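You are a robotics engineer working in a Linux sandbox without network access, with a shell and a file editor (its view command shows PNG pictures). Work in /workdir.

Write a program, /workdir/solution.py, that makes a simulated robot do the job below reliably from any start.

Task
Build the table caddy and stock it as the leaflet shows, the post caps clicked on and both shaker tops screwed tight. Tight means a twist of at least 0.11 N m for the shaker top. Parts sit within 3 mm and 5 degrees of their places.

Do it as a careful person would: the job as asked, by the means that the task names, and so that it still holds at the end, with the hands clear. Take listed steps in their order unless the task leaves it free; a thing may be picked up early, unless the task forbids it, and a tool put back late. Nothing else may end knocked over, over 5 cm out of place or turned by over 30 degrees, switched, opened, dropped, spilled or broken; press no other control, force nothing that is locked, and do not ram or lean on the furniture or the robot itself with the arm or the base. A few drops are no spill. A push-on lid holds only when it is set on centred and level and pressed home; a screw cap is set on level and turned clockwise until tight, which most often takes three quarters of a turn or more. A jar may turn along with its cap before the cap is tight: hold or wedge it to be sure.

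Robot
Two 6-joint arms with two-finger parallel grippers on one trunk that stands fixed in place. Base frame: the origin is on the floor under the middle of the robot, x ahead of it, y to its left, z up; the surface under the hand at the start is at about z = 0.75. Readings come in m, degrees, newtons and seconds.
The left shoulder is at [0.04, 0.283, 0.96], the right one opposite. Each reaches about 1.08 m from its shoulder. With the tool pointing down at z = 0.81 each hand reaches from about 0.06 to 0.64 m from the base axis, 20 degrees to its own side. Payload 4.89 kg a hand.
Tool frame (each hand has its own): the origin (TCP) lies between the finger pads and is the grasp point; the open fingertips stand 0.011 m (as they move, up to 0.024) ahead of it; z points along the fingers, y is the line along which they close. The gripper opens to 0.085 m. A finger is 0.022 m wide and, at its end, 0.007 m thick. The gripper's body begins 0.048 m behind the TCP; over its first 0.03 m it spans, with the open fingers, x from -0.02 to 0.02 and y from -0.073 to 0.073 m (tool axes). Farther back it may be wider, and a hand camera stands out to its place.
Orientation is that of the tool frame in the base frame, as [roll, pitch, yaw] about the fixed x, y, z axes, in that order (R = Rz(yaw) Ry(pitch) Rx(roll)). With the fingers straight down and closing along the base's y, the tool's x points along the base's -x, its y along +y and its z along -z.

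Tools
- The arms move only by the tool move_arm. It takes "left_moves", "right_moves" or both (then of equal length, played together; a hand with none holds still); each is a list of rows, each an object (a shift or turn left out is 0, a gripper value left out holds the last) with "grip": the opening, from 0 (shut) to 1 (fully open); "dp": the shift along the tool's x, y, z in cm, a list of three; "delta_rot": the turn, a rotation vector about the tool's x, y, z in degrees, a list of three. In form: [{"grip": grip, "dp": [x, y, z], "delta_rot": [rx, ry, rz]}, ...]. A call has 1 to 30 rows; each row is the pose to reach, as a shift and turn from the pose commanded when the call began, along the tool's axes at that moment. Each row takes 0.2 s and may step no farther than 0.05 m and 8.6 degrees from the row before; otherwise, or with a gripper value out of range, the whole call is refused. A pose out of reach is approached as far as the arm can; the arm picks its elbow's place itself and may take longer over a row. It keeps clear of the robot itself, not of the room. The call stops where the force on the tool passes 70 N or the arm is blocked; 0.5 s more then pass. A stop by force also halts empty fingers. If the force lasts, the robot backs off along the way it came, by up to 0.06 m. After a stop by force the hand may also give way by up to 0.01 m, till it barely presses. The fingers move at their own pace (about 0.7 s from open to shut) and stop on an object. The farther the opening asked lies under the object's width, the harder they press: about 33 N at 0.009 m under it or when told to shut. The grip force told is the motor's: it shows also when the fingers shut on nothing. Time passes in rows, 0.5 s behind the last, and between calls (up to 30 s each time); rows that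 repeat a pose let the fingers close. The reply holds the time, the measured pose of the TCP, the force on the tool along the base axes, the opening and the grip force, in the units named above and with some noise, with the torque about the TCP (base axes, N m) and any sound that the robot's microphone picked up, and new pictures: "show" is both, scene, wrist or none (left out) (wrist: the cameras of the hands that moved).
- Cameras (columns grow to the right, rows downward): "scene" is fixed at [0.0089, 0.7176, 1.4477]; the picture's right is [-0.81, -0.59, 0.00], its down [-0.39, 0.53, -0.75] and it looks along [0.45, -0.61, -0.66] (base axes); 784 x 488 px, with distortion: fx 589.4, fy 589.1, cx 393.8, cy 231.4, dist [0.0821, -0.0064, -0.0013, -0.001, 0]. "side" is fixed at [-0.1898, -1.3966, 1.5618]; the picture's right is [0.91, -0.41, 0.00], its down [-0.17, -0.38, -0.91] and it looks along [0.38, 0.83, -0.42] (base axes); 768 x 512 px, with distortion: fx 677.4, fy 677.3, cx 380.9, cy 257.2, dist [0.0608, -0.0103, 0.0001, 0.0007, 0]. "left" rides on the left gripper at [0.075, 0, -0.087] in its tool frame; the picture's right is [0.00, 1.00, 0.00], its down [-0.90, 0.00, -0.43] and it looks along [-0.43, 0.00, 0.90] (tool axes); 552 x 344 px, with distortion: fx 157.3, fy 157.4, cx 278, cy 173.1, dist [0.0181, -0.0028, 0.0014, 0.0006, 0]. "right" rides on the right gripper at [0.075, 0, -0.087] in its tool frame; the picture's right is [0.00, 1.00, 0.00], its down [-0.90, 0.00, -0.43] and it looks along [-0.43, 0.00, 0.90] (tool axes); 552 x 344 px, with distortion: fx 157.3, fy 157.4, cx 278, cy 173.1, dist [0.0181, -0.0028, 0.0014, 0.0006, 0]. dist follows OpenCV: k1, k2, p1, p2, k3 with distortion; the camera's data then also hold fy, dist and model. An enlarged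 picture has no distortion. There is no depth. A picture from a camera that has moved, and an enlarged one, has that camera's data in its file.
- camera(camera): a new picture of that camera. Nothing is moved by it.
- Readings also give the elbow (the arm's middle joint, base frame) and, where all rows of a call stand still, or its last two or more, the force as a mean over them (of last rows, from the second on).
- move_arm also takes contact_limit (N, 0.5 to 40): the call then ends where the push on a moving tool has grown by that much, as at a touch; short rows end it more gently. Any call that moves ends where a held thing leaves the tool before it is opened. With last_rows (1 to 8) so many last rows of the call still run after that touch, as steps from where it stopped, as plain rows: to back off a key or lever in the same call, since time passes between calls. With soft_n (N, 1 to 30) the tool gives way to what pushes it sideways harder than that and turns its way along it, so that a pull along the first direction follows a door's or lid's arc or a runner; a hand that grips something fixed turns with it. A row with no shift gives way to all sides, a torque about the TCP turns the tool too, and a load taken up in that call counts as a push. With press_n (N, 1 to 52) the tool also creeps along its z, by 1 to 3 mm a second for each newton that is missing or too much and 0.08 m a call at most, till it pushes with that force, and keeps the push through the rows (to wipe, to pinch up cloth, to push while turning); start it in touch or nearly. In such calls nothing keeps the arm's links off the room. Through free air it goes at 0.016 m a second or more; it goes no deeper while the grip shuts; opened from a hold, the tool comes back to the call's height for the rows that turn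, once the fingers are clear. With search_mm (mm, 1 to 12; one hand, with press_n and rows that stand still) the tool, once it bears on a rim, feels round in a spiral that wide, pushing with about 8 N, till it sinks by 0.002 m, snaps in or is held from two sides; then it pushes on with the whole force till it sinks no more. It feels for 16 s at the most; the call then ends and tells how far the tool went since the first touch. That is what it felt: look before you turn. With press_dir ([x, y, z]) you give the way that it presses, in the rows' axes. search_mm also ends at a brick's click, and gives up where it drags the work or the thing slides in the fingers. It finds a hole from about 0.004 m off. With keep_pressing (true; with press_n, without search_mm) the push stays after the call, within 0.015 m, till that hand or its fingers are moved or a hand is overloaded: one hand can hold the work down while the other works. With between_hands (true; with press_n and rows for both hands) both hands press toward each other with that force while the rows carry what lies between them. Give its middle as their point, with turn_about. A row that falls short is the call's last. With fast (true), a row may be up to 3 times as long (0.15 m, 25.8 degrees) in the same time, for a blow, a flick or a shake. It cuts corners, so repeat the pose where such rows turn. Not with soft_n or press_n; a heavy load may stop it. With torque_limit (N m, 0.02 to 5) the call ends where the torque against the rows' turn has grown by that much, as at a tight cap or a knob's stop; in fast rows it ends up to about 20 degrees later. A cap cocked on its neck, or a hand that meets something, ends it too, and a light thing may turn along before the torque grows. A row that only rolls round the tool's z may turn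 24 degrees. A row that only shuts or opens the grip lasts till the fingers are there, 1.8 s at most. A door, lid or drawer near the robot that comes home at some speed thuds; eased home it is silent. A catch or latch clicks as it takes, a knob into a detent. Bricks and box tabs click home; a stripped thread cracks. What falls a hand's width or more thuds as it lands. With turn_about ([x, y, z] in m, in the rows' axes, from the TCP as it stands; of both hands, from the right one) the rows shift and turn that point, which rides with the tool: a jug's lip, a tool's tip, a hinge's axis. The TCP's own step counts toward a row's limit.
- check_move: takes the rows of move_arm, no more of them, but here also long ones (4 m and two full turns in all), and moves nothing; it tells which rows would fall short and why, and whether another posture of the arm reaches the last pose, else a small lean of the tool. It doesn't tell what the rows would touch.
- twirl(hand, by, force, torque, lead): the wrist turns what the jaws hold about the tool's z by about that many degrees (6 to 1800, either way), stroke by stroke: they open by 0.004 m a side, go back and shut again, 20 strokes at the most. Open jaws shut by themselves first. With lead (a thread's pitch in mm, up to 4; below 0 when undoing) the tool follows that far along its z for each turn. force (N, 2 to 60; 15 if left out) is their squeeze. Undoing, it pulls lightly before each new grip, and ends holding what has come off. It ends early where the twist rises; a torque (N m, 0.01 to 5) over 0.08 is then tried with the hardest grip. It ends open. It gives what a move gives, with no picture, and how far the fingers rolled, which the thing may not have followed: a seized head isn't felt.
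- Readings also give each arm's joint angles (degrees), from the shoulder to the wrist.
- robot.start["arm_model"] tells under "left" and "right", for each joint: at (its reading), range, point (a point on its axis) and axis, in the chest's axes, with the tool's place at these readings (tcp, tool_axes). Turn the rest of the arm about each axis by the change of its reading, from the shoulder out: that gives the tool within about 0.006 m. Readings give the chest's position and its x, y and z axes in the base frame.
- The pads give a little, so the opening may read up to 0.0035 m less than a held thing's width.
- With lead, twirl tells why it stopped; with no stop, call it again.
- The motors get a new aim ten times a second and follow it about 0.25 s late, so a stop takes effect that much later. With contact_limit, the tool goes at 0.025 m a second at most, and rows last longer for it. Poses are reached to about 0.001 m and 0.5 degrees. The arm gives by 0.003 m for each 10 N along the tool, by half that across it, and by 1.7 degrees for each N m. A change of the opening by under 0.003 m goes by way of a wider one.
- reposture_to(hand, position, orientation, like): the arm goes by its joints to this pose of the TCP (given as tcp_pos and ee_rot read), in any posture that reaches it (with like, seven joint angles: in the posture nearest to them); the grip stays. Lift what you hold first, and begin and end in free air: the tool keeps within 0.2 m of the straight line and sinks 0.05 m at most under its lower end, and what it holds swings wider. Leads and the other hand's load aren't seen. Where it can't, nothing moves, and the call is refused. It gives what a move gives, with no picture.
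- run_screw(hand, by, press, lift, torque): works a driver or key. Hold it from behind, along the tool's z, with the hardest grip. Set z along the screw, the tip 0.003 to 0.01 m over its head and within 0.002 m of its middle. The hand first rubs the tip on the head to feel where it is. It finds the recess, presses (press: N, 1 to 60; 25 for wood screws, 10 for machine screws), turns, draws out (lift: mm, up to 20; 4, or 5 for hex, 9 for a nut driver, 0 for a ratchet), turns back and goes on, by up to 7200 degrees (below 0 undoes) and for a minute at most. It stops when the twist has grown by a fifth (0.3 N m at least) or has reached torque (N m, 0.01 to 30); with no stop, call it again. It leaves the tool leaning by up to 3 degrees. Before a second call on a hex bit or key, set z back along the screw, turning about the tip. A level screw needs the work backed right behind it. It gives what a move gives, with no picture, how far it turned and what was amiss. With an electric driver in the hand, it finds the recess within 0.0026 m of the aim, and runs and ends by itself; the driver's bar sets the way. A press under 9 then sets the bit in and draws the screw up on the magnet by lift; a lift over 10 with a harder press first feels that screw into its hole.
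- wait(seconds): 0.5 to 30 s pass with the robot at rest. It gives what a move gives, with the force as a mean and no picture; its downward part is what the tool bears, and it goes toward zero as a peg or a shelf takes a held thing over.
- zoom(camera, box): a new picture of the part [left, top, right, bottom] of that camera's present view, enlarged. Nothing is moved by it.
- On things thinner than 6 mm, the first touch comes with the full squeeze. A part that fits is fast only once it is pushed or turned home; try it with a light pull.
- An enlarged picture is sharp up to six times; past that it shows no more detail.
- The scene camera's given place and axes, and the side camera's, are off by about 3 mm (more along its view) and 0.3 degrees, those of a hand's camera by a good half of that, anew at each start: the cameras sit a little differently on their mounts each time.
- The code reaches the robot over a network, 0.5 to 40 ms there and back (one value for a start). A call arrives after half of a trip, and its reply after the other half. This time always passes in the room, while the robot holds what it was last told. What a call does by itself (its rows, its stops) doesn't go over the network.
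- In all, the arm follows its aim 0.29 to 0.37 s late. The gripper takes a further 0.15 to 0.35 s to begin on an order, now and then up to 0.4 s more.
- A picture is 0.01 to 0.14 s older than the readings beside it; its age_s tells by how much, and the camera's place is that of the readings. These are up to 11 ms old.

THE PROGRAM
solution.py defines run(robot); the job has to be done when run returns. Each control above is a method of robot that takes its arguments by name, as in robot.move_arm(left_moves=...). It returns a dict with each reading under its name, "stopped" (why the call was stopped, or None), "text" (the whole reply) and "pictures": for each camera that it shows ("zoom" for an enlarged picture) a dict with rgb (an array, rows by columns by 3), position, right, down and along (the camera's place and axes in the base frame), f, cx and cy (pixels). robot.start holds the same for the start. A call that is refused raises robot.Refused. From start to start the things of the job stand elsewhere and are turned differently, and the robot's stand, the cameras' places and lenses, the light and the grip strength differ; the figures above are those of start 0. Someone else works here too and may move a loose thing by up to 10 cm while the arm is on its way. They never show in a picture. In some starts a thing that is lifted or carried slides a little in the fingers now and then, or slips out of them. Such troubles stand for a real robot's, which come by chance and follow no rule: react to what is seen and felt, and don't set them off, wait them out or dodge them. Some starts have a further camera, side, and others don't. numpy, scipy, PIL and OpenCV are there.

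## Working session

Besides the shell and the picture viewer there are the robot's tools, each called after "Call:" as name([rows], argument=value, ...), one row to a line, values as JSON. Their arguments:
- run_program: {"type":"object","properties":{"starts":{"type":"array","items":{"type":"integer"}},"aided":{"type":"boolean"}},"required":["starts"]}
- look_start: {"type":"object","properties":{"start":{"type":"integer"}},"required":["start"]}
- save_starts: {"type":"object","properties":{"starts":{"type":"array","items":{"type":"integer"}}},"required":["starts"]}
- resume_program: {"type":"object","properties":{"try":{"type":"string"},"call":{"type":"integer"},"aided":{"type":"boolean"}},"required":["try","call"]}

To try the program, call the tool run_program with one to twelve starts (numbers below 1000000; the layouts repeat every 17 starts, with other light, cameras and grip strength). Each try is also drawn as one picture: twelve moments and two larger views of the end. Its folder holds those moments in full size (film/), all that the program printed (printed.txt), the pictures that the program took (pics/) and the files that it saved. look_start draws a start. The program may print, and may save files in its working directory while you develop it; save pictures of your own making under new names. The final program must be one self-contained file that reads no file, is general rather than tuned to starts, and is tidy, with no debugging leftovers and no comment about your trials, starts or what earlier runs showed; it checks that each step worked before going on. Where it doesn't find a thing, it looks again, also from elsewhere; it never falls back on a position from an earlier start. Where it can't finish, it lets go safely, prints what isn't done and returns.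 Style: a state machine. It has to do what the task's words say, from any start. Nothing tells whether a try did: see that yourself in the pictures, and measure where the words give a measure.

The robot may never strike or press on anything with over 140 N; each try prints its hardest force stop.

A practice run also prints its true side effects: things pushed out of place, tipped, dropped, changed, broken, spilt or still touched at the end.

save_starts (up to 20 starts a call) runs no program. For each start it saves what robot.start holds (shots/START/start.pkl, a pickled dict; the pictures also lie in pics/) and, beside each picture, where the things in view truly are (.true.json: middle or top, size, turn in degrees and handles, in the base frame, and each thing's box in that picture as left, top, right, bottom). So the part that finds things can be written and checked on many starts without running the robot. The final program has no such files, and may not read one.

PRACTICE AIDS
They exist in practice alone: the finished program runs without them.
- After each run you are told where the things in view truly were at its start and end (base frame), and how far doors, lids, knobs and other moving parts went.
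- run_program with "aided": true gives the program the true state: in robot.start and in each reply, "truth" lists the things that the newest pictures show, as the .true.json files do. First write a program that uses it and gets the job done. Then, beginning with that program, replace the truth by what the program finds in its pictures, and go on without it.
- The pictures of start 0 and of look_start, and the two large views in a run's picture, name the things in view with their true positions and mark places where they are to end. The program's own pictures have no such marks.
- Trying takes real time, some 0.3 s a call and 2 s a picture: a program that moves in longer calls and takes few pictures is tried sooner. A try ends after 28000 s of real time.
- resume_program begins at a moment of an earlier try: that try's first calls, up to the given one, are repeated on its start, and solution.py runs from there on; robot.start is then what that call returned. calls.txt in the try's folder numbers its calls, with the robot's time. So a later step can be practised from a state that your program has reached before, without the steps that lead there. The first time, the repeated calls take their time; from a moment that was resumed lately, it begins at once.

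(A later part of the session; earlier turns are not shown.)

```bash
cd /workdir && cat dev/src/10_geom.py dev/src/20_shape.py dev/src/30_parts.py
```

```text
"""Build the table caddy and stock it as its leaflet shows.

The program is a state machine (class Job).  It finds every part by fitting a
model of it to pictures from the hand cameras, plans grasps and paths against a
model of the table, and checks each step by sight and touch before it goes on.
Lengths are in metres, except in the drawings of the shapes, which are in mm.
"""
import collections
import functools
import itertools
import math

import cv2
import numpy as np
from scipy import ndimage
from scipy.spatial import ConvexHull
from scipy.spatial.transform import Rotation

MM = 1e-3
X, Y, Z = np.eye(3)
TABLE = 0.75


class Trouble(Exception):
    """A step did not go as planned; the state machine decides what follows."""


# ------------------------------------------------------------------ geometry

def unit(v):
    v = np.asarray(v, float)
    return v / (np.linalg.norm(v, axis=-1, keepdims=True) + 1e-12)


def norm(v):
    return np.linalg.norm(v, axis=-1)


def pose(R=np.eye(3), p=(0, 0, 0)):
    """The 4 x 4 pose (or stack of poses) with axes R and origin p."""
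    R, p = np.asarray(R, float), np.asarray(p, float)
    T = np.zeros(np.broadcast_shapes(R.shape[:-2], p.shape[:-1]) + (4, 4))
    T[..., :3, :3], T[..., :3, 3], T[..., 3, 3] = R, p, 1
    return T


def shift(x=0.0, y=0.0, z=0.0):
    return pose(p=(x, y, z))


def rotation(rotvec):
    return Rotation.from_rotvec(rotvec).as_matrix()


def spin(axis, degrees):
    """A turn (or stack of turns) about an axis through the origin."""
    return pose(rotation(np.radians(degrees)[..., None] * np.asarray(axis, float)))


def inv(T):
    R = np.swapaxes(T[..., :3, :3], -1, -2)
    return pose(R, -(R @ T[..., :3, 3:])[..., 0])


def apply(T, points):
    """Points (N x 3) carried by a pose, or by each of a stack of poses."""
    return np.asarray(points) @ np.swapaxes(T[..., :3, :3], -1, -2) + T[..., None, :3, 3]


def at(T, point):
    return T[..., :3, :3] @ np.asarray(point, float) + T[..., :3, 3]


def moved(T, by):
    """The pose shifted along the axes that it is given in."""
    return pose(T[..., :3, :3], T[..., :3, 3] + by)


def turned(T, rotvec, about):
    """The pose turned (radians) about a point."""
    R = rotation(rotvec)
    return pose(R @ T[..., :3, :3], (R @ (T[..., :3, 3] - about)[..., None])[..., 0] + about)


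def turn_between(A, B):
    """The rotation vector (radians) that takes the axes of A to those of B."""
    return Rotation.from_matrix(B[..., :3, :3] @ np.swapaxes(A[..., :3, :3], -1, -2)).as_rotvec()


def angle_between(A, B):
    return np.degrees(norm(turn_between(A, B)))


def blend(A, B, share):
    share = np.asarray(share, float)[..., None]
    return pose(rotation(share * turn_between(A, B)) @ A[:3, :3], A[:3, 3] + share * (B[:3, 3] - A[:3, 3]))


def swing(a, b):
    """The shortest rotation vector that takes direction a to direction b."""
    axis = np.cross(a, b)
    return unit(axis) * np.arctan2(norm(axis), np.sum(a * b, -1))[..., None]


def tilt(T):
    return np.degrees(np.arccos(np.clip(T[..., 2, 2], -1, 1)))


def heading(T):
    return math.degrees(math.atan2(T[1, 0], T[0, 0]))


def frame(y, z, origin):
    y, z = unit(y), unit(z)
    return pose(np.stack([np.cross(y, z), y, z], -1), origin)


DOWN = pose(np.diag([-1.0, 1.0, -1.0]))


# -------------------------------------------------------------------- shapes

class Shape:
    """A rigid body: solids for hiding and collision, edge samples for fitting.

    An edge sample is a point on the core line of a rounded edge, with the
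    edge's direction, the normals of its two faces and its radius."""

    def __init__(self, spacing=4.0):
        self.spacing, self.solids, self._samples = spacing, [], []

    def edge(self, start, end, a, b, radius=0.3):
        start, end, a, b = (np.array(v, float) for v in (start, end, a, b))
        count = max(2, int(norm(end - start) / self.spacing))
        for share in np.arange(1, count + 1) / (count + 1):
            core = start + share * (end - start) - radius * (a + b) / (1 + a @ b)
            self._samples.append([*core * MM, *unit(end - start), *a, *b, radius * MM])

    def rim(self, centre, r, a, b, radius=0.3, arc=(0, 360)):
        """A circular edge; a and b are the normals of its faces as (outward, upward)."""
        count = max(2, int(math.radians(arc[1] - arc[0]) * r / self.spacing))
        for R in spin(Z, arc[0] + (np.arange(count) + 0.5) / count * (arc[1] - arc[0]))[:, :3, :3]:
            na, nb = R @ unit([a[0], 0, a[1]]), R @ unit([b[0], 0, b[1]])
            core = np.array(centre) + r * R[:, 0] - radius * (na + nb) / (1 + na @ nb)
            self._samples.append([*core * MM, *R[:, 1], *na, *nb, radius * MM])

    def solid(self, low, high, corner=0.0):
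        """A box whose upright edges are rounded by corner."""
        low, high = np.minimum(low, high) * MM, np.maximum(low, high) * MM
        self.solids.append(((low + high) / 2, (high - low) / 2, corner * MM))

    def block(self, low, high, corner=0.3, radius=0.3, ends=(-1, 1)):
        """A solid with its edges: the upright ones, and the rims at the given ends."""
        self.solid(low, high, corner if corner > 1 else 0)
        low, high = np.minimum(low, high).astype(float), np.maximum(low, high).astype(float)
        middle, half = (low + high) / 2, (high - low) / 2
        for k, (a, b) in enumerate([(X, Y), (Y, -X), (-X, -Y), (-Y, X)]):
            upright = middle + (a + b) * half
            self.edge(upright - half * Z, upright + half * Z, a, b, corner)
            for end in ends:
                side, reach = middle + (a + end * Z) * half, b * (half - corner)
                if norm(reach) > 0.5:
                    self.edge(side - reach, side + reach, a, end * Z, radius)
                if corner > 1:
                    self.rim(upright - corner * (a + b) + end * half * Z, corner, (1, 0), (0, end),
                             radius, (90 * k, 90 * k + 90))

    def cylinder(self, r, bottom, top, radius=0.3, ends=(-1, 1), x=0.0, y=0.0):
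        self.block((x - r, y - r, bottom), (x + r, y + r, top), r, radius, ends)

    def plate(self, outline, thickness, radius=0.4):
        """The edges of a board with this anticlockwise outline in x and z."""
        points = np.array([(x, 0, z) for x, z in outline], float)
        normals = np.cross(Y, unit(np.roll(points, -1, 0) - points))
        for k, start in enumerate(points):
            for side in (-Y, Y):
                self.edge(start + side * thickness / 2, points[(k + 1) % len(points)] + side * thickness / 2,
                          normals[k], side, radius)
            if np.cross(normals[k - 1], normals[k])[1] < -0.9:
                self.edge(start - Y * thickness / 2, start + Y * thickness / 2, normals[k - 1], normals[k], radius)

    def add(self, other, offset):
        offset = np.array(offset) * MM
        self._samples += [[*(sample[:3] + offset), *sample[3:]] for sample in other._samples]
        self.solids += [(centre + offset, half, corner) for centre, half, corner in other.solids]

    def finish(self):
        samples = np.array(self._samples)
        self.core, self.along, self.a, self.b = (samples[:, k:k + 3] for k in (0, 3, 6, 9))
        self.radius, self.outward = samples[:, 12], unit(self.a + self.b)
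        self.skin = self.core + self.radius[:, None] * self.outward
        self.low = np.min([centre - half for centre, half, _ in self.solids], 0)
        self.high = np.max([centre + half for centre, half, _ in self.solids], 0)
        self.middle, self.reach = (self.low + self.high) / 2, norm(self.high - self.low) / 2
        self.hull = self.skin[ConvexHull(self.skin).vertices]
        self.probes = np.vstack([self._frame_of(*solid) for solid in self.solids]).astype(np.float32)
        return self

    def _frame_of(self, centre, half, corner):
        """Points along the twelve edges of a solid."""
        lines = [np.linspace(-h, h, 2 + int(2 * h / MM / max(4, self.spacing))) for h in half]
        points = np.vstack([np.stack(np.meshgrid(*(line if j == k else line[[0, -1]] for j, line in enumerate(lines))), -1).reshape(-1, 3)
                            for k in range(3)])
        inner = np.clip(points[:, :2], corner - half[:2], half[:2] - corner)
        points[:, :2] = inner + corner * unit(points[:, :2] - inner)
        return centre + points

    def distance(self, points):
        """The signed distance of points (in the shape's frame) from its solids."""
        best = np.full(points.shape[:-1], np.inf, np.float32)
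        for centre, half, corner in self.solids:
            x, y, z = (np.abs(points[..., k] - np.float32(centre[k])) - np.float32(half[k] - corner * (k < 2))
                       for k in range(3))
            side = np.hypot(np.maximum(x, 0), np.maximum(y, 0)) + np.minimum(np.maximum(x, y), 0) - np.float32(corner)
            best = np.minimum(best, np.hypot(np.maximum(side, 0), np.maximum(z, 0)) + np.minimum(np.maximum(side, z), 0))
        return best

    def nearest(self, points, limit):
        """For each set of points, its least distance from the solids, up to a limit."""
        near = np.all((points > self.low - limit) & (points < self.high + limit), -1)
        distances = np.full(near.shape, limit, np.float32)
        distances[near] = self.distance(points[near])
        return np.minimum(distances.min(-1), limit)

    def gap(self, other, poses, limit):
        """The gap to another shape at each of its poses in this one's frame, up to a limit."""
        gaps, back = np.full(len(poses), limit), inv(poses)
        near = (self.distance(at(poses, other.middle)) < other.reach + limit) & (other.distance(at(back, self.middle)) < self.reach + limit)
        if near.any():
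            gaps[near] = np.minimum(self.nearest(apply(poses[near].astype(np.float32), other.probes), limit),
                                    other.nearest(apply(back[near].astype(np.float32), self.probes), limit))
        return gaps

    def hides(self, eye, points):
        """Which of the points the solids hide from the eye."""
        hidden = np.zeros(len(points), bool)
        ray = eye - points
        ray = np.where(np.abs(ray) < 1e-9, 1e-9, ray)
        for centre, half, corner in self.solids:
            start, half = points - centre, half - 0.2 * MM
            first, second = (-half - start) / ray, (half - start) / ray
            enter, leave = np.minimum(first, second).max(1), np.maximum(first, second).min(1)
            if corner:
                r = math.hypot(half[0] - corner, half[1] - corner) + corner - 0.3 * MM
                a, b = np.sum(ray[:, :2] ** 2, 1), np.sum(start[:, :2] * ray[:, :2], 1)
                root = np.sqrt(np.maximum(b * b - a * (np.sum(start[:, :2] ** 2, 1) - r * r), 0))
                enter, leave = np.maximum(enter, (-b - root) / a), np.minimum(leave, (-b + root) / a)
            hidden |= np.maximum(enter, 0) < np.minimum(leave, 1)
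        return hidden

    def contour(self, eye):
        """Edge points as the eye sees them, their normals, which show, and which are outline."""
        sight = eye - self.core
        front_a, front_b = (np.sum(n * sight, 1) > self.radius for n in (self.a, self.b))
        grazing = unit(np.cross(self.along, sight))
        grazing *= np.sign(np.sum(grazing * self.outward, 1))[:, None]
        outline = front_a != front_b
        normals = np.where(outline[:, None], grazing, self.outward)
        points = self.core + self.radius[:, None] * normals
        return points, normals, outline | (front_a & front_b & (self.radius < 2.5 * MM)), outline



# ------------------------------------------------------------ the kit's parts

POST = (114, 54.5)
FLOOR, WALL, STUD = 18, 73, 81
SHOULDER, TIGHT, NECK = 64.3, 66.2, 78
CORNERS = list(itertools.product((-1, 1), repeat=2))


def base_shape():
    shape = Shape()
    shape.block((-125, -65.8, 0), (125, 65.8, FLOOR), corner=1, radius=1, ends=(1,))
    for a, b in CORNERS:
        for u0, v0, u1, v1 in [(-4.25, -4.25, 9, 9), (-9, 3, -4.25, 9), (3, -9, 9, -4.25), (-9, -9, -3, -3)]:
            shape.block((a * (POST[0] + u0), b * (POST[1] + v0), FLOOR), (a * (POST[0] + u1), b * (POST[1] + v1), WALL), ends=(1,))
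        shape.cylinder(3.45, WALL, STUD, radius=1.9, ends=(1,), x=a * POST[0], y=b * POST[1])
    return shape.finish()


def board_shape(right_half):
    """A board from the right half of its outline, which runs from the foot to the top."""
    shape = Shape()
    shape.plate(right_half + [(-x, z) for x, z in reversed(right_half)], 5)
    shape.solid((-max(right_half)[0], -2.5, 0), (max(right_half)[0], 2.5, 55))
    return shape


def handle_shape():
    shape = board_shape([(111, 0), (111, 27.5), (117, 27.5), (117, 0), (127, 0), (127, 55), (61.5, 55), (61.5, 27.5),
                         (55.5, 27.5), (55.5, 55), (47.5, 55), (47.5, 135), (32.5, 150)])
    shape.plate([(-35, 112), (-35, 136), (35, 136), (35, 112)], 5)
    shape.solid((-47.5, -2.5, 55), (47.5, 2.5, 139))
    shape.solid((-39, -2.5, 139), (39, 2.5, 150))
    return shape.finish()


def pot_shape(neck, top, bore=None):
    shape = Shape(3)
    shape.block((-20.4, -20.4, 0), (20.4, 20.4, SHOULDER), corner=5.8, radius=0.7)
    if top > NECK:
        shape.rim((0, 0, SHOULDER), bore, (-1, 0), (0, 1))
        shape.solid((-neck, -neck, SHOULDER), (neck, neck, top), neck)
    else:
        shape.cylinder(neck, SHOULDER, top, radius=0.4 if bore else 1.4, ends=(1,))
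        if bore:
            shape.rim((0, 0, top), bore, (-1, 0), (0, 1))
    return shape.finish()


def lid_shape(r, side, crown, top, bore, crease):
    """A cylinder, bored from below, that tapers to a flat crown."""
    shape, slope = Shape(2), (top - side, r - crown)
    shape.cylinder(r, 0, side, ends=(-1,))
    shape.rim((0, 0, 0), bore, (-1, 0), (0, -1))
    shape.rim((0, 0, side), r, (1, 0), slope)
    shape.rim((0, 0, top), crown, slope, (0, 1), radius=crease)
    shape.solid((-crown, -crown, side), (crown, crown, top), crown)
    return shape.finish()


def box_shape(length, width, height, radius=0.5, spacing=5):
    shape = Shape(spacing)
    shape.block((-length / 2, -width / 2, 0), (length / 2, width / 2, height), corner=radius, radius=radius)
    return shape.finish()


def rack_shape(boards):
    """The rack with its cheeks; with boards, as it looks when full."""
    shape = Shape(6)
    shape.block((-129.5, -108.5, 0), (129.5, 108.5, 8), ends=(1,))
    for kind, x, y in RACK:
        if boards:
            shape.add(kind.shape, (x, y, 8))
        else:
            for side in (-1, 1):
                shape.solid((x - 34, y + side * 3.5, 8), (x + 34, y + side * 10, 21))
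    return shape.finish()


class Kind:
    """A kind of thing: its shape, its colour, and the size of the blob that it makes from above.

    A colour is given by the middle and width of log(red / green) and log(blue / green), and by bounds
    on the log brightness, all taken relative to the room."""

    def __init__(self, name, shape, colour, blob, tint=0.5, flips=()):
        self.name, self.shape, self.colour, self.blob, self.tint = name, shape, colour, blob * MM, tint
        self.flips = np.array([turned(np.eye(4), np.radians(flip), shape.middle) for flip in [0 * Z, *flips]])
        inside = np.random.default_rng(0).uniform(shape.low, shape.high, (20000, 3))
        self.inside = inside[shape.distance(inside) < -1.5 * MM][:40]
        self.sparse, gaps = [], np.ones(len(shape.skin))
        while len(self.sparse) < 110:
            self.sparse.append(gaps.argmax())
            gaps = np.minimum(gaps, norm(shape.skin - shape.skin[gaps.argmax()]))

    def righted(self, T):
        """Of the poses that look the same as T, the most upright."""
        return T @ self.flips[np.argmin(tilt(T @ self.flips).round())]


WALNUT, OAK = (0.25, 0.08, -0.14, 0.1, -9, 9), (0.21, 0.08, -0.34, 0.1, -9, 9)
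SLATE = (-0.1, 0.05, 0.12, 0.06, -9, 9)
BASE = Kind("base", base_shape(), WALNUT, 60)
MAT = Kind("mat", box_shape(258, 258, 8, spacing=8), SLATE, 90)
LONG = Kind("long board", board_shape([(109.5, 0), (109.5, 55)]).finish(), OAK, 30, flips=[180 * Y])
END = Kind("end board", board_shape([(50, 0), (50, 55), (3, 55), (3, 27.5)]).finish(), OAK, 25)
HANDLE = Kind("handle", handle_shape(), OAK, 40)
DIVIDER = Kind("divider", board_shape([(3, 27.5), (3, 0), (51.5, 0), (51.5, 55)]).finish(), WALNUT, 25)
CAP = Kind("post cap", lid_shape(12, 10.8, 8.3, 14.5, 3.7, 2.6), (0.2, 0.12, -0.9, 0.3, -9, 9), 8)
TOP = Kind("shaker top", lid_shape(17.5, 13.2, 14.55, 16.3, 14, 0.3), (-0.02, 0.06, 0.06, 0.08, 0.15, 9), 10)
SALT = Kind("salt pot", pot_shape(13.1, NECK, 10.8), (0, 0.05, 0.03, 0.06, 0.2, 9), 15)
PEPPER = Kind("pepper pot", pot_shape(13.1, NECK, 10.8), (0, 0.12, 0.05, 0.12, -9, -0.1), 15, tint=0.2)
CHILLI = Kind("chilli pot", pot_shape(16.7, 76.7), (0.72, 0.3, -0.02, 0.14, -9, 9), 15)
PICKS = Kind("toothpick pot", pot_shape(13, 80, 15), (-0.4, 0.15, 0.33, 0.13, -9, 9), 15)
WAD = Kind("napkin wad", box_shape(104, 38, 104), (0.04, 0.04, -0.05, 0.05, 0.1, 9), 22, flips=[90 * Y, 180 * Y, 270 * Y])
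CARTON = Kind("sugar carton", box_shape(101.8, 38.9, 67.5), (-0.49, 0.13, -0.35, 0.13, -9, 9), 22, flips=[180 * Y])
RACK = [(DIVIDER, -68, -86), (DIVIDER, 68, -86), (END, -68, -43), (END, 68, -43), (LONG, 0, 0), (LONG, 0, 43), (HANDLE, 0, 86)]
EMPTY_RACK = Kind("rack", rack_shape(False), SLATE, 70)
FULL_RACK = Kind("rack", rack_shape(True), (0.22, 0.08, -0.3, 0.14, -9, 9), 70)
FULL_RACK.inside = np.vstack([kind.inside[:8] + np.array([x, y, 8]) * MM for kind, x, y in RACK])
FLAT, POTS, LIDS = (BASE, MAT, EMPTY_RACK, FULL_RACK), (SALT, PEPPER, CHILLI, PICKS), (CAP, TOP)
BOARDS, PACKS = (LONG, END, HANDLE, DIVIDER), (WAD, CARTON)


def seat(x, y, z=FLOOR, yaw=0):
    return shift(x * MM, y * MM, z * MM) @ spin(Z, yaw)


# The leaflet's steps; each lists its parts with their seats in the frame of the base.
STEPS = [
    [(LONG, seat(0, b * POST[1])) for b in (1, -1)],
    [(END, seat(a * POST[0], 0, yaw=90)) for a in (1, -1)],
    [(HANDLE, seat(0, 0))],
    [(DIVIDER, seat(a * 58.5, 0, yaw=90)) for a in (1, -1)],
    [(CAP, seat(a * POST[0], b * POST[1], WALL)) for a, b in CORNERS],
    [(kind, seat(a * 84.4, b * 25.6)) for kind, (a, b) in zip((SALT, CHILLI, PEPPER, PICKS), CORNERS)],
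    [(TOP, seat(a * 84.4, -25.6, FLOOR + TIGHT)) for a in (-1, 1)],
    [(CARTON, seat(0, -27.25)), (WAD, seat(0, 27.25))]]
```

```bash
cd /workdir && cat dev/src/40_sight.py dev/src/45_find.py
```

```text
# ---------------------------------------------------------------------- sight

CAMERA = frame(unit([-0.9026, 0, -0.4305]), unit([-0.4305, 0, 0.9026]), (0.075, 0, -0.087))
FRAME, FOCAL = np.array([552, 344]), 157.3


class Camera:
    """What is known of a hand camera's errors: how it sits, the bias of its given place, its colour cast."""

    def __init__(self):
        self.mount, self.bias, self.count, self.cast = np.zeros(6), np.zeros(6), 0, np.zeros(2)

    def compare(self, given, tcp):
        nominal = tcp @ CAMERA
        self.count += 1
        self.bias += (np.r_[(nominal - given)[:3, 3], turn_between(given, nominal)] - self.bias) / self.count

    def correct(self, given):
        steady = pose(cv2.Rodrigues(self.bias[3:])[0] @ given[:3, :3], given[:3, 3] + self.bias[:3])
        return steady @ pose(cv2.Rodrigues(self.mount[3:])[0], self.mount[:3])


class View:
    """An enlarged picture from a hand camera, and the things that stood in its way."""

    def __init__(self, picture, camera, tcp, screens=()):
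        self.rgb, self.camera, self.screens = picture["rgb"], camera, list(screens)
        self.given = frame(picture["down"], picture["along"], picture["position"])
        camera.compare(self.given, tcp)
        self.focal, self.centre = picture["f"], np.array([picture["cx"], picture["cy"]])
        self.size = np.array(self.rgb.shape[1::-1])
        self.tone = cv2.GaussianBlur(np.sqrt(self.rgb.astype(np.float32) + 8), (0, 0), 0.8)
        self.shrink = min(1.0, (self.given[2, 3] - TABLE) / self.focal / (1.3 * MM))
        self._maps = {}

    @property
    def pose(self):
        return self.camera.correct(self.given)

    @property
    def eye(self):
        return self.pose[:3, 3]

    def project(self, points):
        T = self.pose
        local = (points - T[:3, 3]) @ T[:3, :3]
        return self.focal * local[..., :2] / np.maximum(local[..., 2:], 0.005) + self.centre

    def within(self, pixels, border=2):
        return np.all((pixels > border) & (pixels < self.size - 1 - border), -1)

    def hues(self):
        """The picture, shrunk, as log(red / green), log(blue / green) and log brightness."""
        small = cv2.resize(self.rgb, None, fx=self.shrink, fy=self.shrink, interpolation=cv2.INTER_AREA)
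        red, green, blue = np.log(small.astype(np.float32) + 4).transpose(2, 0, 1)
        return np.dstack([red - green, blue - green, green - np.median(green)])

    def grain(self):
        """The shrunk picture's edges, as strength times the cosine and sine of twice their direction."""
        small = cv2.resize(np.sqrt(self.rgb.astype(np.float32) + 8), None, fx=self.shrink, fy=self.shrink, interpolation=cv2.INTER_AREA)
        dx, dy = (cv2.Sobel(small, -1, *order) / 8 for order in ((1, 0), (0, 1)))
        doubled = np.dstack([np.sum(dx * dx - dy * dy, 2), np.sum(2 * dx * dy, 2)])
        return cv2.GaussianBlur(doubled / (norm(doubled)[..., None] + 0.45 ** 2), (0, 0), 0.7)

    def likeness(self, colour):
        if colour not in self._maps:
            red, red_width, blue, blue_width, darkest, lightest = colour
            off = (self.hues[..., :2] - self.camera.cast - (red, blue)) / (red_width, blue_width)
            bounds = np.clip(0.5 + 2.5 * np.minimum(self.hues[..., 2] - darkest, lightest - self.hues[..., 2]), 0, 1)
            self._maps[colour] = cv2.GaussianBlur((bounds / (1 + (np.sum(off ** 2, 2) / 2) ** 2)).astype(np.float32), (0, 0), 0.7)
        return self._maps[colour]

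    def sample(self, image, pixels):
        """Values of a shrunk picture at pixels of the full one; 0 outside it."""
        return cv2.remap(image, ((pixels + 0.5) * self.shrink - 0.5).astype(np.float32), None, cv2.INTER_LINEAR)

    def resemblance(self, kind, poses):
        """For each pose, sums and their counts: of matching edges, of the colour within, of the colour around."""
        shape, index, count = kind.shape, kind.sparse, len(kind.sparse)
        local = (inv(self.pose) @ poses).astype(np.float32)
        points = apply(local, np.vstack([shape.skin[index], kind.inside, shape.middle]).astype(np.float32))
        rays = points[..., :2] / np.maximum(points[..., 2:], 0.005)
        pixels = np.float32(self.focal) * rays + self.centre.astype(np.float32)
        seen, eye = self.within(pixels), inv(local)[:, :3, 3]
        front_a, front_b = (eye @ n[index].T > np.sum(n * shape.core, 1)[index] for n in (shape.a, shape.b))
        outline = seen[:, :count] & (front_a != front_b)
        shown = outline | (seen[:, :count] & front_a & (shape.radius[index] < 2.5 * MM))
        along = shape.along[index].astype(np.float32) @ np.swapaxes(local[:, :3, :3], 1, 2)
        u, v = (along[..., k] - rays[:, :count, k] * along[..., 2] for k in (0, 1))
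        grain = self.sample(self.grain, pixels[:, :count])
        agree = (grain[..., 0] * (v * v - u * u) - grain[..., 1] * 2 * u * v) / (u * u + v * v + 1e-9)
        outward = np.stack([v, -u], -1) / (np.hypot(u, v)[..., None] + 1e-9)
        outward *= np.sign(np.sum(outward * (pixels[:, :count] - pixels[:, -1:]), -1))[..., None]
        lopsided = norm(np.sum((agree * outline)[..., None] * outward, 1))
        likeness = self.likeness(kind.colour)
        around = self.sample(likeness, pixels[:, :count] + outward * np.float32(3 / self.shrink))
        return np.array([np.sum(agree * shown, 1) - 0.6 * lopsided, shown.sum(1),
                         self.sample(likeness, pixels[:, count:]).sum(1), seen[:, count:].sum(1),
                         np.sum(around * outline, 1), outline.sum(1)])

    def screened(self, points, others=()):
        """Which of the points lie behind the hands or behind one of the others (shape, pose)."""
        hidden, eye, middle = np.zeros(len(points), bool), self.eye, points.mean(0)
        way, spread = unit(middle - eye), norm(points - middle).max()
        for shape, T in [*self.screens, *others]:
            offset = at(T, shape.middle) - eye
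            if norm(offset - way * np.clip(offset @ way, 0, norm(middle - eye))) < shape.reach + spread:
                back = inv(T)
                hidden |= shape.hides(at(back, eye), apply(back, points))
        return hidden

    def edges(self, shape, T, reach, others=()):
        """For each contour point in sight: the picture's edges within reach pixels across it."""
        eye = at(inv(T), self.eye)
        points, normals, shown, outline = shape.contour(eye)
        index = np.flatnonzero(shown & self.within(self.project(apply(T, points))))
        probes = points[index] + 0.4 * MM * normals[index]
        if len(index):
            index = index[~(shape.hides(eye, probes) | self.screened(apply(T, probes), others))]
        if len(index) < 4:
            return None
        points = apply(T, points[index])
        pixels = self.project(points)
        along = unit(self.project(points + MM * shape.along[index] @ T[:3, :3].T) - pixels)
        across = np.stack([-along[:, 1], along[:, 0]], 1)
        line = pixels[:, None] + np.arange(-reach - 2, reach + 3)[:, None] * across[:, None]
        tone = sum(cv2.remap(self.tone, (line + k * along[:, None]).astype(np.float32), None, cv2.INTER_LINEAR,
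                             borderMode=cv2.BORDER_REPLICATE) for k in (-1.5, 0, 1.5))
        slope = norm(tone[:, 2:] - tone[:, :-2]) / 6
        before, here, after = slope[:, :-2], slope[:, 1:-1], slope[:, 2:]
        offsets = np.arange(-reach, reach + 1) + np.clip(
            0.5 * (before - after) / np.minimum(before - 2 * here + after, -1e-6), -0.5, 0.5)
        strengths = ((here > before) & (here >= after)) * here ** 2 / (here ** 2 + 0.25 ** 2)
        return Edges(index, points, across, offsets, strengths, outline[index])

    def gradients(self, edges, middle):
        """How the edges move across themselves with a shift and turn of the thing, and of the mount."""
        T = self.pose
        local = (edges.points - T[:3, 3]) @ T[:3, :3]
        pull = np.column_stack([edges.across, -np.sum(edges.across * local[:, :2], 1) / local[:, 2]]) * self.focal / local[:, 2:]
        world = pull @ T[:3, :3].T
        return np.hstack([world, np.cross(edges.points - middle, world)]), -np.hstack([pull, np.cross(local, pull)])


Edges = collections.namedtuple("Edges", "index points across offsets strengths outline")
Fit = collections.namedtuple("Fit", "pose support count doubt")
MOUNT_PLAY = np.array([0.002] * 3 + [0.003] * 3)


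def freedom(shifts, degrees, T=np.eye(4)):
    """The motions that a fit may make: likely shifts (mm) and turns along the axes of T."""
    return np.kron(np.eye(2), T[:3, :3]) * np.concatenate([np.ones(3) * shifts * MM, np.radians(np.ones(3) * degrees)])


def fit(shape, T, views, free, others=(), reaches=(10, 6, 3), cameras=()):
    """Refine a pose till the shape's contour lies on the pictures' edges; the given cameras are refined with it."""
    state = np.concatenate([np.zeros(6), *(camera.mount / MOUNT_PLAY for camera in cameras)])
    for reach in reaches:
        middle, rows, found = at(T, shape.middle), [], []
        for view in views:
            edges = view.edges(shape, T, reach, others)
            if edges:
                of_thing, of_mount = view.gradients(edges, middle)
                rows.append(np.hstack([of_thing @ free, *(of_mount * MOUNT_PLAY * (c is view.camera) for c in cameras)]))
                found.append(edges)
        if not found:
            return Fit(T, 0.0, 0, np.full(6, np.inf))
        J, offsets, strengths = np.vstack(rows), np.vstack([e.offsets for e in found]), np.vstack([e.strengths for e in found])
        step = np.zeros(len(state))
        for blur in np.geomspace(reach / 2, max(0.7, reach / 5), 8):
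            votes = strengths * np.exp(-0.5 * ((offsets - (J @ step)[:, None]) / blur) ** 2)
            total = votes.sum(1)
            weights = total / (total + 0.2) / blur ** 2
            normal = J.T @ (J * weights[:, None]) + np.eye(len(state))
            step = np.linalg.solve(normal, J.T @ (weights * (votes * offsets).sum(1) / (total + 1e-9)) - state)
        state += step
        motion = free @ step[:6]
        T = moved(turned(T, motion[3:], middle), motion[:3])
        for k, camera in enumerate(cameras, 1):
            camera.mount = state[6 * k:6 * k + 6] * MOUNT_PLAY
    doubt = np.sqrt(np.diag(free @ np.linalg.inv(normal)[:6, :6] @ free.T))
    return Fit(T, float(np.minimum(total, 1).mean()), len(total), doubt)


# ------------------------------------------------------------ finding a thing

RANDOM = np.random.default_rng(0)
QUARTER_TURNS = pose(Rotation.create_group("O").as_matrix())
CELL = 0.004
GRID = np.stack(np.meshgrid(np.arange(0.16, 1.0, CELL), np.arange(-0.72, 0.76, CELL), [TABLE], indexing="ij"), -1)[:, :, 0]


def cells(points):
    """The cells of GRID under the points."""
    index = np.round((points[..., :2] - GRID[0, 0, :2]) / CELL).astype(int)
    return np.clip(index[..., 0], 0, GRID.shape[0] - 1), np.clip(index[..., 1], 0, GRID.shape[1] - 1)


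def relief(sweeps):
    """Heights above the table (NaN where unseen), from stereo between successive views of sweeps along y."""
    layer, pixel, votes = 0.008, 1.7 * MM, np.zeros((*GRID.shape[:2], 36), np.float32)
    matcher = cv2.StereoSGBM_create(-4, 64, 5, P1=400, P2=3000, disp12MaxDiff=1, uniquenessRatio=12,
                                    speckleWindowSize=60, speckleRange=1, mode=cv2.STEREO_SGBM_MODE_HH)
    for sweep in sweeps:
        for pair in itertools.pairwise(sorted(sweep, key=lambda view: view.eye[1])):
            first, second = pair
            plane = np.stack(np.meshgrid(np.arange(0.1, 1.05, pixel), first.eye[1] + np.arange(-0.32, 0.32, pixel),
                                         [TABLE], indexing="ij"), -1)[:, :, 0]
            pixels = [view.project(plane).astype(np.float32) for view in pair]
            flats = [cv2.remap(view.tone, uv, None, cv2.INTER_LINEAR) for view, uv in zip(pair, pixels)]
            both = first.within(pixels[0]) & second.within(pixels[1])
            parallax = matcher.compute(*(cv2.convertScaleAbs(f, alpha=110 / np.median(f[both])) for f in flats)) / 16 * pixel
            keep = first.within(pixels[0], 6) & (parallax > -3 * pixel)
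            keep &= second.within(second.project(plane - parallax[..., None] * Y), 6)
            rise = parallax[keep] / (parallax[keep] + second.eye[1] - first.eye[1])
            points = plane[keep] + rise[:, None] * (first.eye - plane[keep])
            hits = np.zeros(votes.shape, np.uint8)
            hits[(*cells(points), np.clip(np.round((points[:, 2] - TABLE) / layer).astype(int), 0, 35))] = 1
            votes += ndimage.maximum_filter(hits, (1, 1, 3))
    solid = ndimage.uniform_filter(votes, (3, 3, 1)) > 1.7
    heights = solid.any(2) * np.maximum(34 - np.argmax(solid[..., ::-1], 2), 0) * layer
    covered = sum(view.within(view.project(GRID)) for sweep in sweeps for view in sweep) > 3
    return np.where(covered | solid.any(2), heights, np.nan)


def blobs(kind, views, heights):
    """Spots on the table, likeliest first, where the views agree on a blob of the kind's colour (and height)."""
    middle = min(kind.shape.middle[2] + 4 * MM, 0.04)
    share, seen = 0, 0
    for view in views:
        pixels = view.project(GRID + middle * Z)
        share, seen = share + view.sample(view.likeness(kind.colour), pixels), seen + view.within(pixels)
    share = share / np.maximum(seen, 1)
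    if kind in POTS:
        share += 0.6 * ((heights > 0.03) & (heights < 0.1))
    size = kind.blob / CELL
    blob = ndimage.gaussian_filter(share, 0.7 * size) - 0.8 * ndimage.gaussian_filter(share, 2.2 * size)
    peaks = (blob == ndimage.maximum_filter(blob, int(1 + 2 * size))) & (blob > 0.03) & (GRID[..., 1] < 0.62) & (GRID[..., 0] < 0.8)
    return (GRID[peaks] + middle * Z)[np.argsort(-blob[peaks])]


def facing(views, point, count=4):
    """Up to count views, spread over those that show the point."""
    shown = sorted((view for view in views if view.within(view.project(point), 15)), key=lambda view: view.eye[1])
    return [shown[k] for k in np.unique(np.linspace(0, len(shown) - 1, count).round().astype(int))] if shown else []


def resemblance(kind, poses, views):
    """A score for each pose, near 1 for the true one.  A thing is likelier to stand than to lean or lie."""
    edges, shown, within, inside, around, outline = sum(view.resemblance(kind, poses) for view in views)
    contrast = within / np.maximum(inside, 40) - around / np.maximum(outline, 20)
    return edges / np.maximum(shown, 60) + kind.tint * contrast - 0.04 * np.minimum(tilt(poses) / 15, 1)


def colouring(kind, T, views):
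    """From 0 to 1: how much of the thing has the colour of its kind."""
    within, inside = sum(view.resemblance(kind, T[None]) for view in views)[2:4, 0]
    return within / max(inside, 1)


def stands_out(kind, T, heights):
    """From 0 to 1: how well the relief rises with the thing and falls off around it."""
    within, middle = apply(T, kind.inside), at(T, kind.shape.middle)
    around = middle + (kind.shape.reach + 0.008) * apply(spin(Z, np.arange(0, 360, 15)), X[None])[:, 0]
    return np.mean(heights[cells(within)] > within[:, 2] - TABLE - 0.007) * np.mean(~(heights[cells(around)] > middle[2] - TABLE + 0.012))


def grounded(shape, poses, highest=0.02):
    """The poses, raised or lowered till the thing's lowest point is on the table, or at most so high above it."""
    foot = apply(poses, shape.hull)[..., 2].min(-1) - TABLE
    return moved(poses, (np.clip(foot, 0, highest) - foot)[..., None] * Z)


def jostled(shape, poses, free):
    motion = RANDOM.standard_normal((len(poses), 6)) @ free.T
    return moved(turned(poses, motion[:, 3:], at(poses, shape.middle)), motion[:, :3])


def breed(kind, poses, views, free, resting=True):
    """Breed the likeliest of the poses for some rounds, with ever smaller changes.  Gives the best score and pose."""
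    for size in 0.62 ** np.arange(6):
        scores = resemblance(kind, poses, views)
        best = poses[np.argsort(-scores)[:int(5 + 35 * size)]]
        young = jostled(kind.shape, np.repeat(best, 400 // len(best), 0), free * size)
        if resting:
            rolled = best[0] @ shift(*kind.shape.middle) @ QUARTER_TURNS @ shift(*-kind.shape.middle)
            young = grounded(kind.shape, np.concatenate([young, rolled]))
        poses = np.concatenate([best, young])
    return scores.max(), kind.righted(best[0])


def search(kind, spot, views, enough=9.0):
    """The best score and pose of a thing that stands, leans or lies near a spot."""
    count, results = 6000 if kind in FLAT else 1200, []
    rests = [np.eye(4), spin(X, RANDOM.uniform(10, 50, count)) @ spin(Z, 90 * RANDOM.integers(0, 4, count)),
             RANDOM.choice(QUARTER_TURNS[tilt(QUARTER_TURNS) > 45], count)]
    for rest in rests[:1] if kind in FLAT else rests:
        poses = spin(Z, RANDOM.uniform(0, 360, count)) @ rest @ shift(*-kind.shape.middle)
        poses = grounded(kind.shape, moved(poses, spot + RANDOM.normal(0, 0.3 * kind.blob + MM, (count, 3))), 0)
        if kind in FLAT:
            results.append(breed(kind, poses, views, freedom((10, 10, 0), (0, 0, 6))))
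        else:
            results.append(breed(kind, moved(poses, Z * 8 * MM * RANDOM.integers(0, 2, (count, 1))), views, freedom(3, 7)))
        if results[-1][0] > enough:
            break
    return max(results, key=lambda result: result[0])


def best_fit(shape, starts, views, free, others, reaches=(10, 6, 4, 3)):
    """The best of the fits from several starts; the first start has a small lead."""
    rough = [fit(shape, T, views, free, others, reaches[:-1]) for T in starts]
    best = max(range(len(rough)), key=lambda k: rough[k].support + 0.02 * (k == 0))
    return fit(shape, rough[best].pose, views, free, others, reaches[-1:] * 2)


def level(shape, T):
    """The pose with its most nearly level face made level, resting on the nearest of the usual supports."""
    up = T[:3, np.argmax(np.abs(T[2, :3]))]
    T = turned(T, swing(up * np.sign(up[2]), Z), at(T, shape.middle))
    rises = TABLE + np.array([0, MAT.shape.high[2], FLOOR * MM]) - apply(T, shape.hull)[:, 2].min()
    return moved(T, Z * rises[np.argmin(np.abs(rises))])


def identify(kind, guess, views, others):
    """The best fit of a loose thing near a guessed pose, from close views."""
    shape, reaches = kind.shape, (10, 6, 4, 3, 2)
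    if kind in BOARDS and tilt(guess) < 4:
        standing = fit(shape, guess, views, freedom((2, 1, 0.3), (2, 0.02, 0.7), guess), others, reaches)
        if standing.support > 0.6:
            return standing
    found = search(kind, at(guess, shape.middle), views, 0.9)[1]
    starts = [found, level(shape, found), guess]
    if kind in (*LIDS, END, DIVIDER):
        starts += [moved(turned(found, math.pi * found[:3, 1], at(found, shape.middle)), Z * rise * MM) for rise in (-3, 0, 3)]
    fits = [fit(shape, T, views, freedom(3, 3), others, reaches) for T in starts]
    best = max(fits, key=lambda result: result.support - 0.03 * (tilt(kind.righted(result.pose)) > 60))
    resting = level(shape, best.pose)
    if norm(apply(resting, shape.hull) - apply(best.pose, shape.hull)).max() < 4 * MM:
        resting = fit(shape, resting, views, freedom((2, 2, 0.2), (0.1, 0.1, 3)), others, reaches[1:])
        best = resting if resting.support > best.support - 0.05 else best
    return best._replace(pose=kind.righted(best.pose))


def detect(kind, views, heights, taken, tries):
    """Likely poses of things of a kind, with their scores, best first, away from the (shape, pose) pairs that are taken."""
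    def vacant(point):
        return kind in FLAT or all(shape.distance(at(inv(T), point)[None])[0] > 3 * MM for shape, T in taken)

    found = []
    for spot in [spot for spot in blobs(kind, views, heights) if vacant(spot) and facing(views, spot)][:tries]:
        near = facing(views, spot)
        score, T = search(kind, spot, near, 0.9)
        if kind is FULL_RACK:
            slots = [T @ spin(Z, turn) @ shift(y=slot * 43 * MM) for turn in (0, 180) for slot in (-2, -1, 0, 1, 2)]
            score, T = max((breed(kind, S[None], near, freedom((6, 6, 0), (0, 0, 3))) for S in slots), key=lambda result: result[0])
        if kind in (*POTS, *LIDS, CARTON):
            score += 0.3 * (stands_out(kind, T, heights) - 0.7)
        found.append((score, T))
    kept = []
    for score, T in sorted(found, key=lambda entry: -entry[0]):
        middle = at(T, kind.shape.middle)
        if score > 0.3 and vacant(middle) and all(norm((middle - at(S, kind.shape.middle))[:2]) > 0.02 for _, S in kept):
            kept.append((score, T))
    return kept
```

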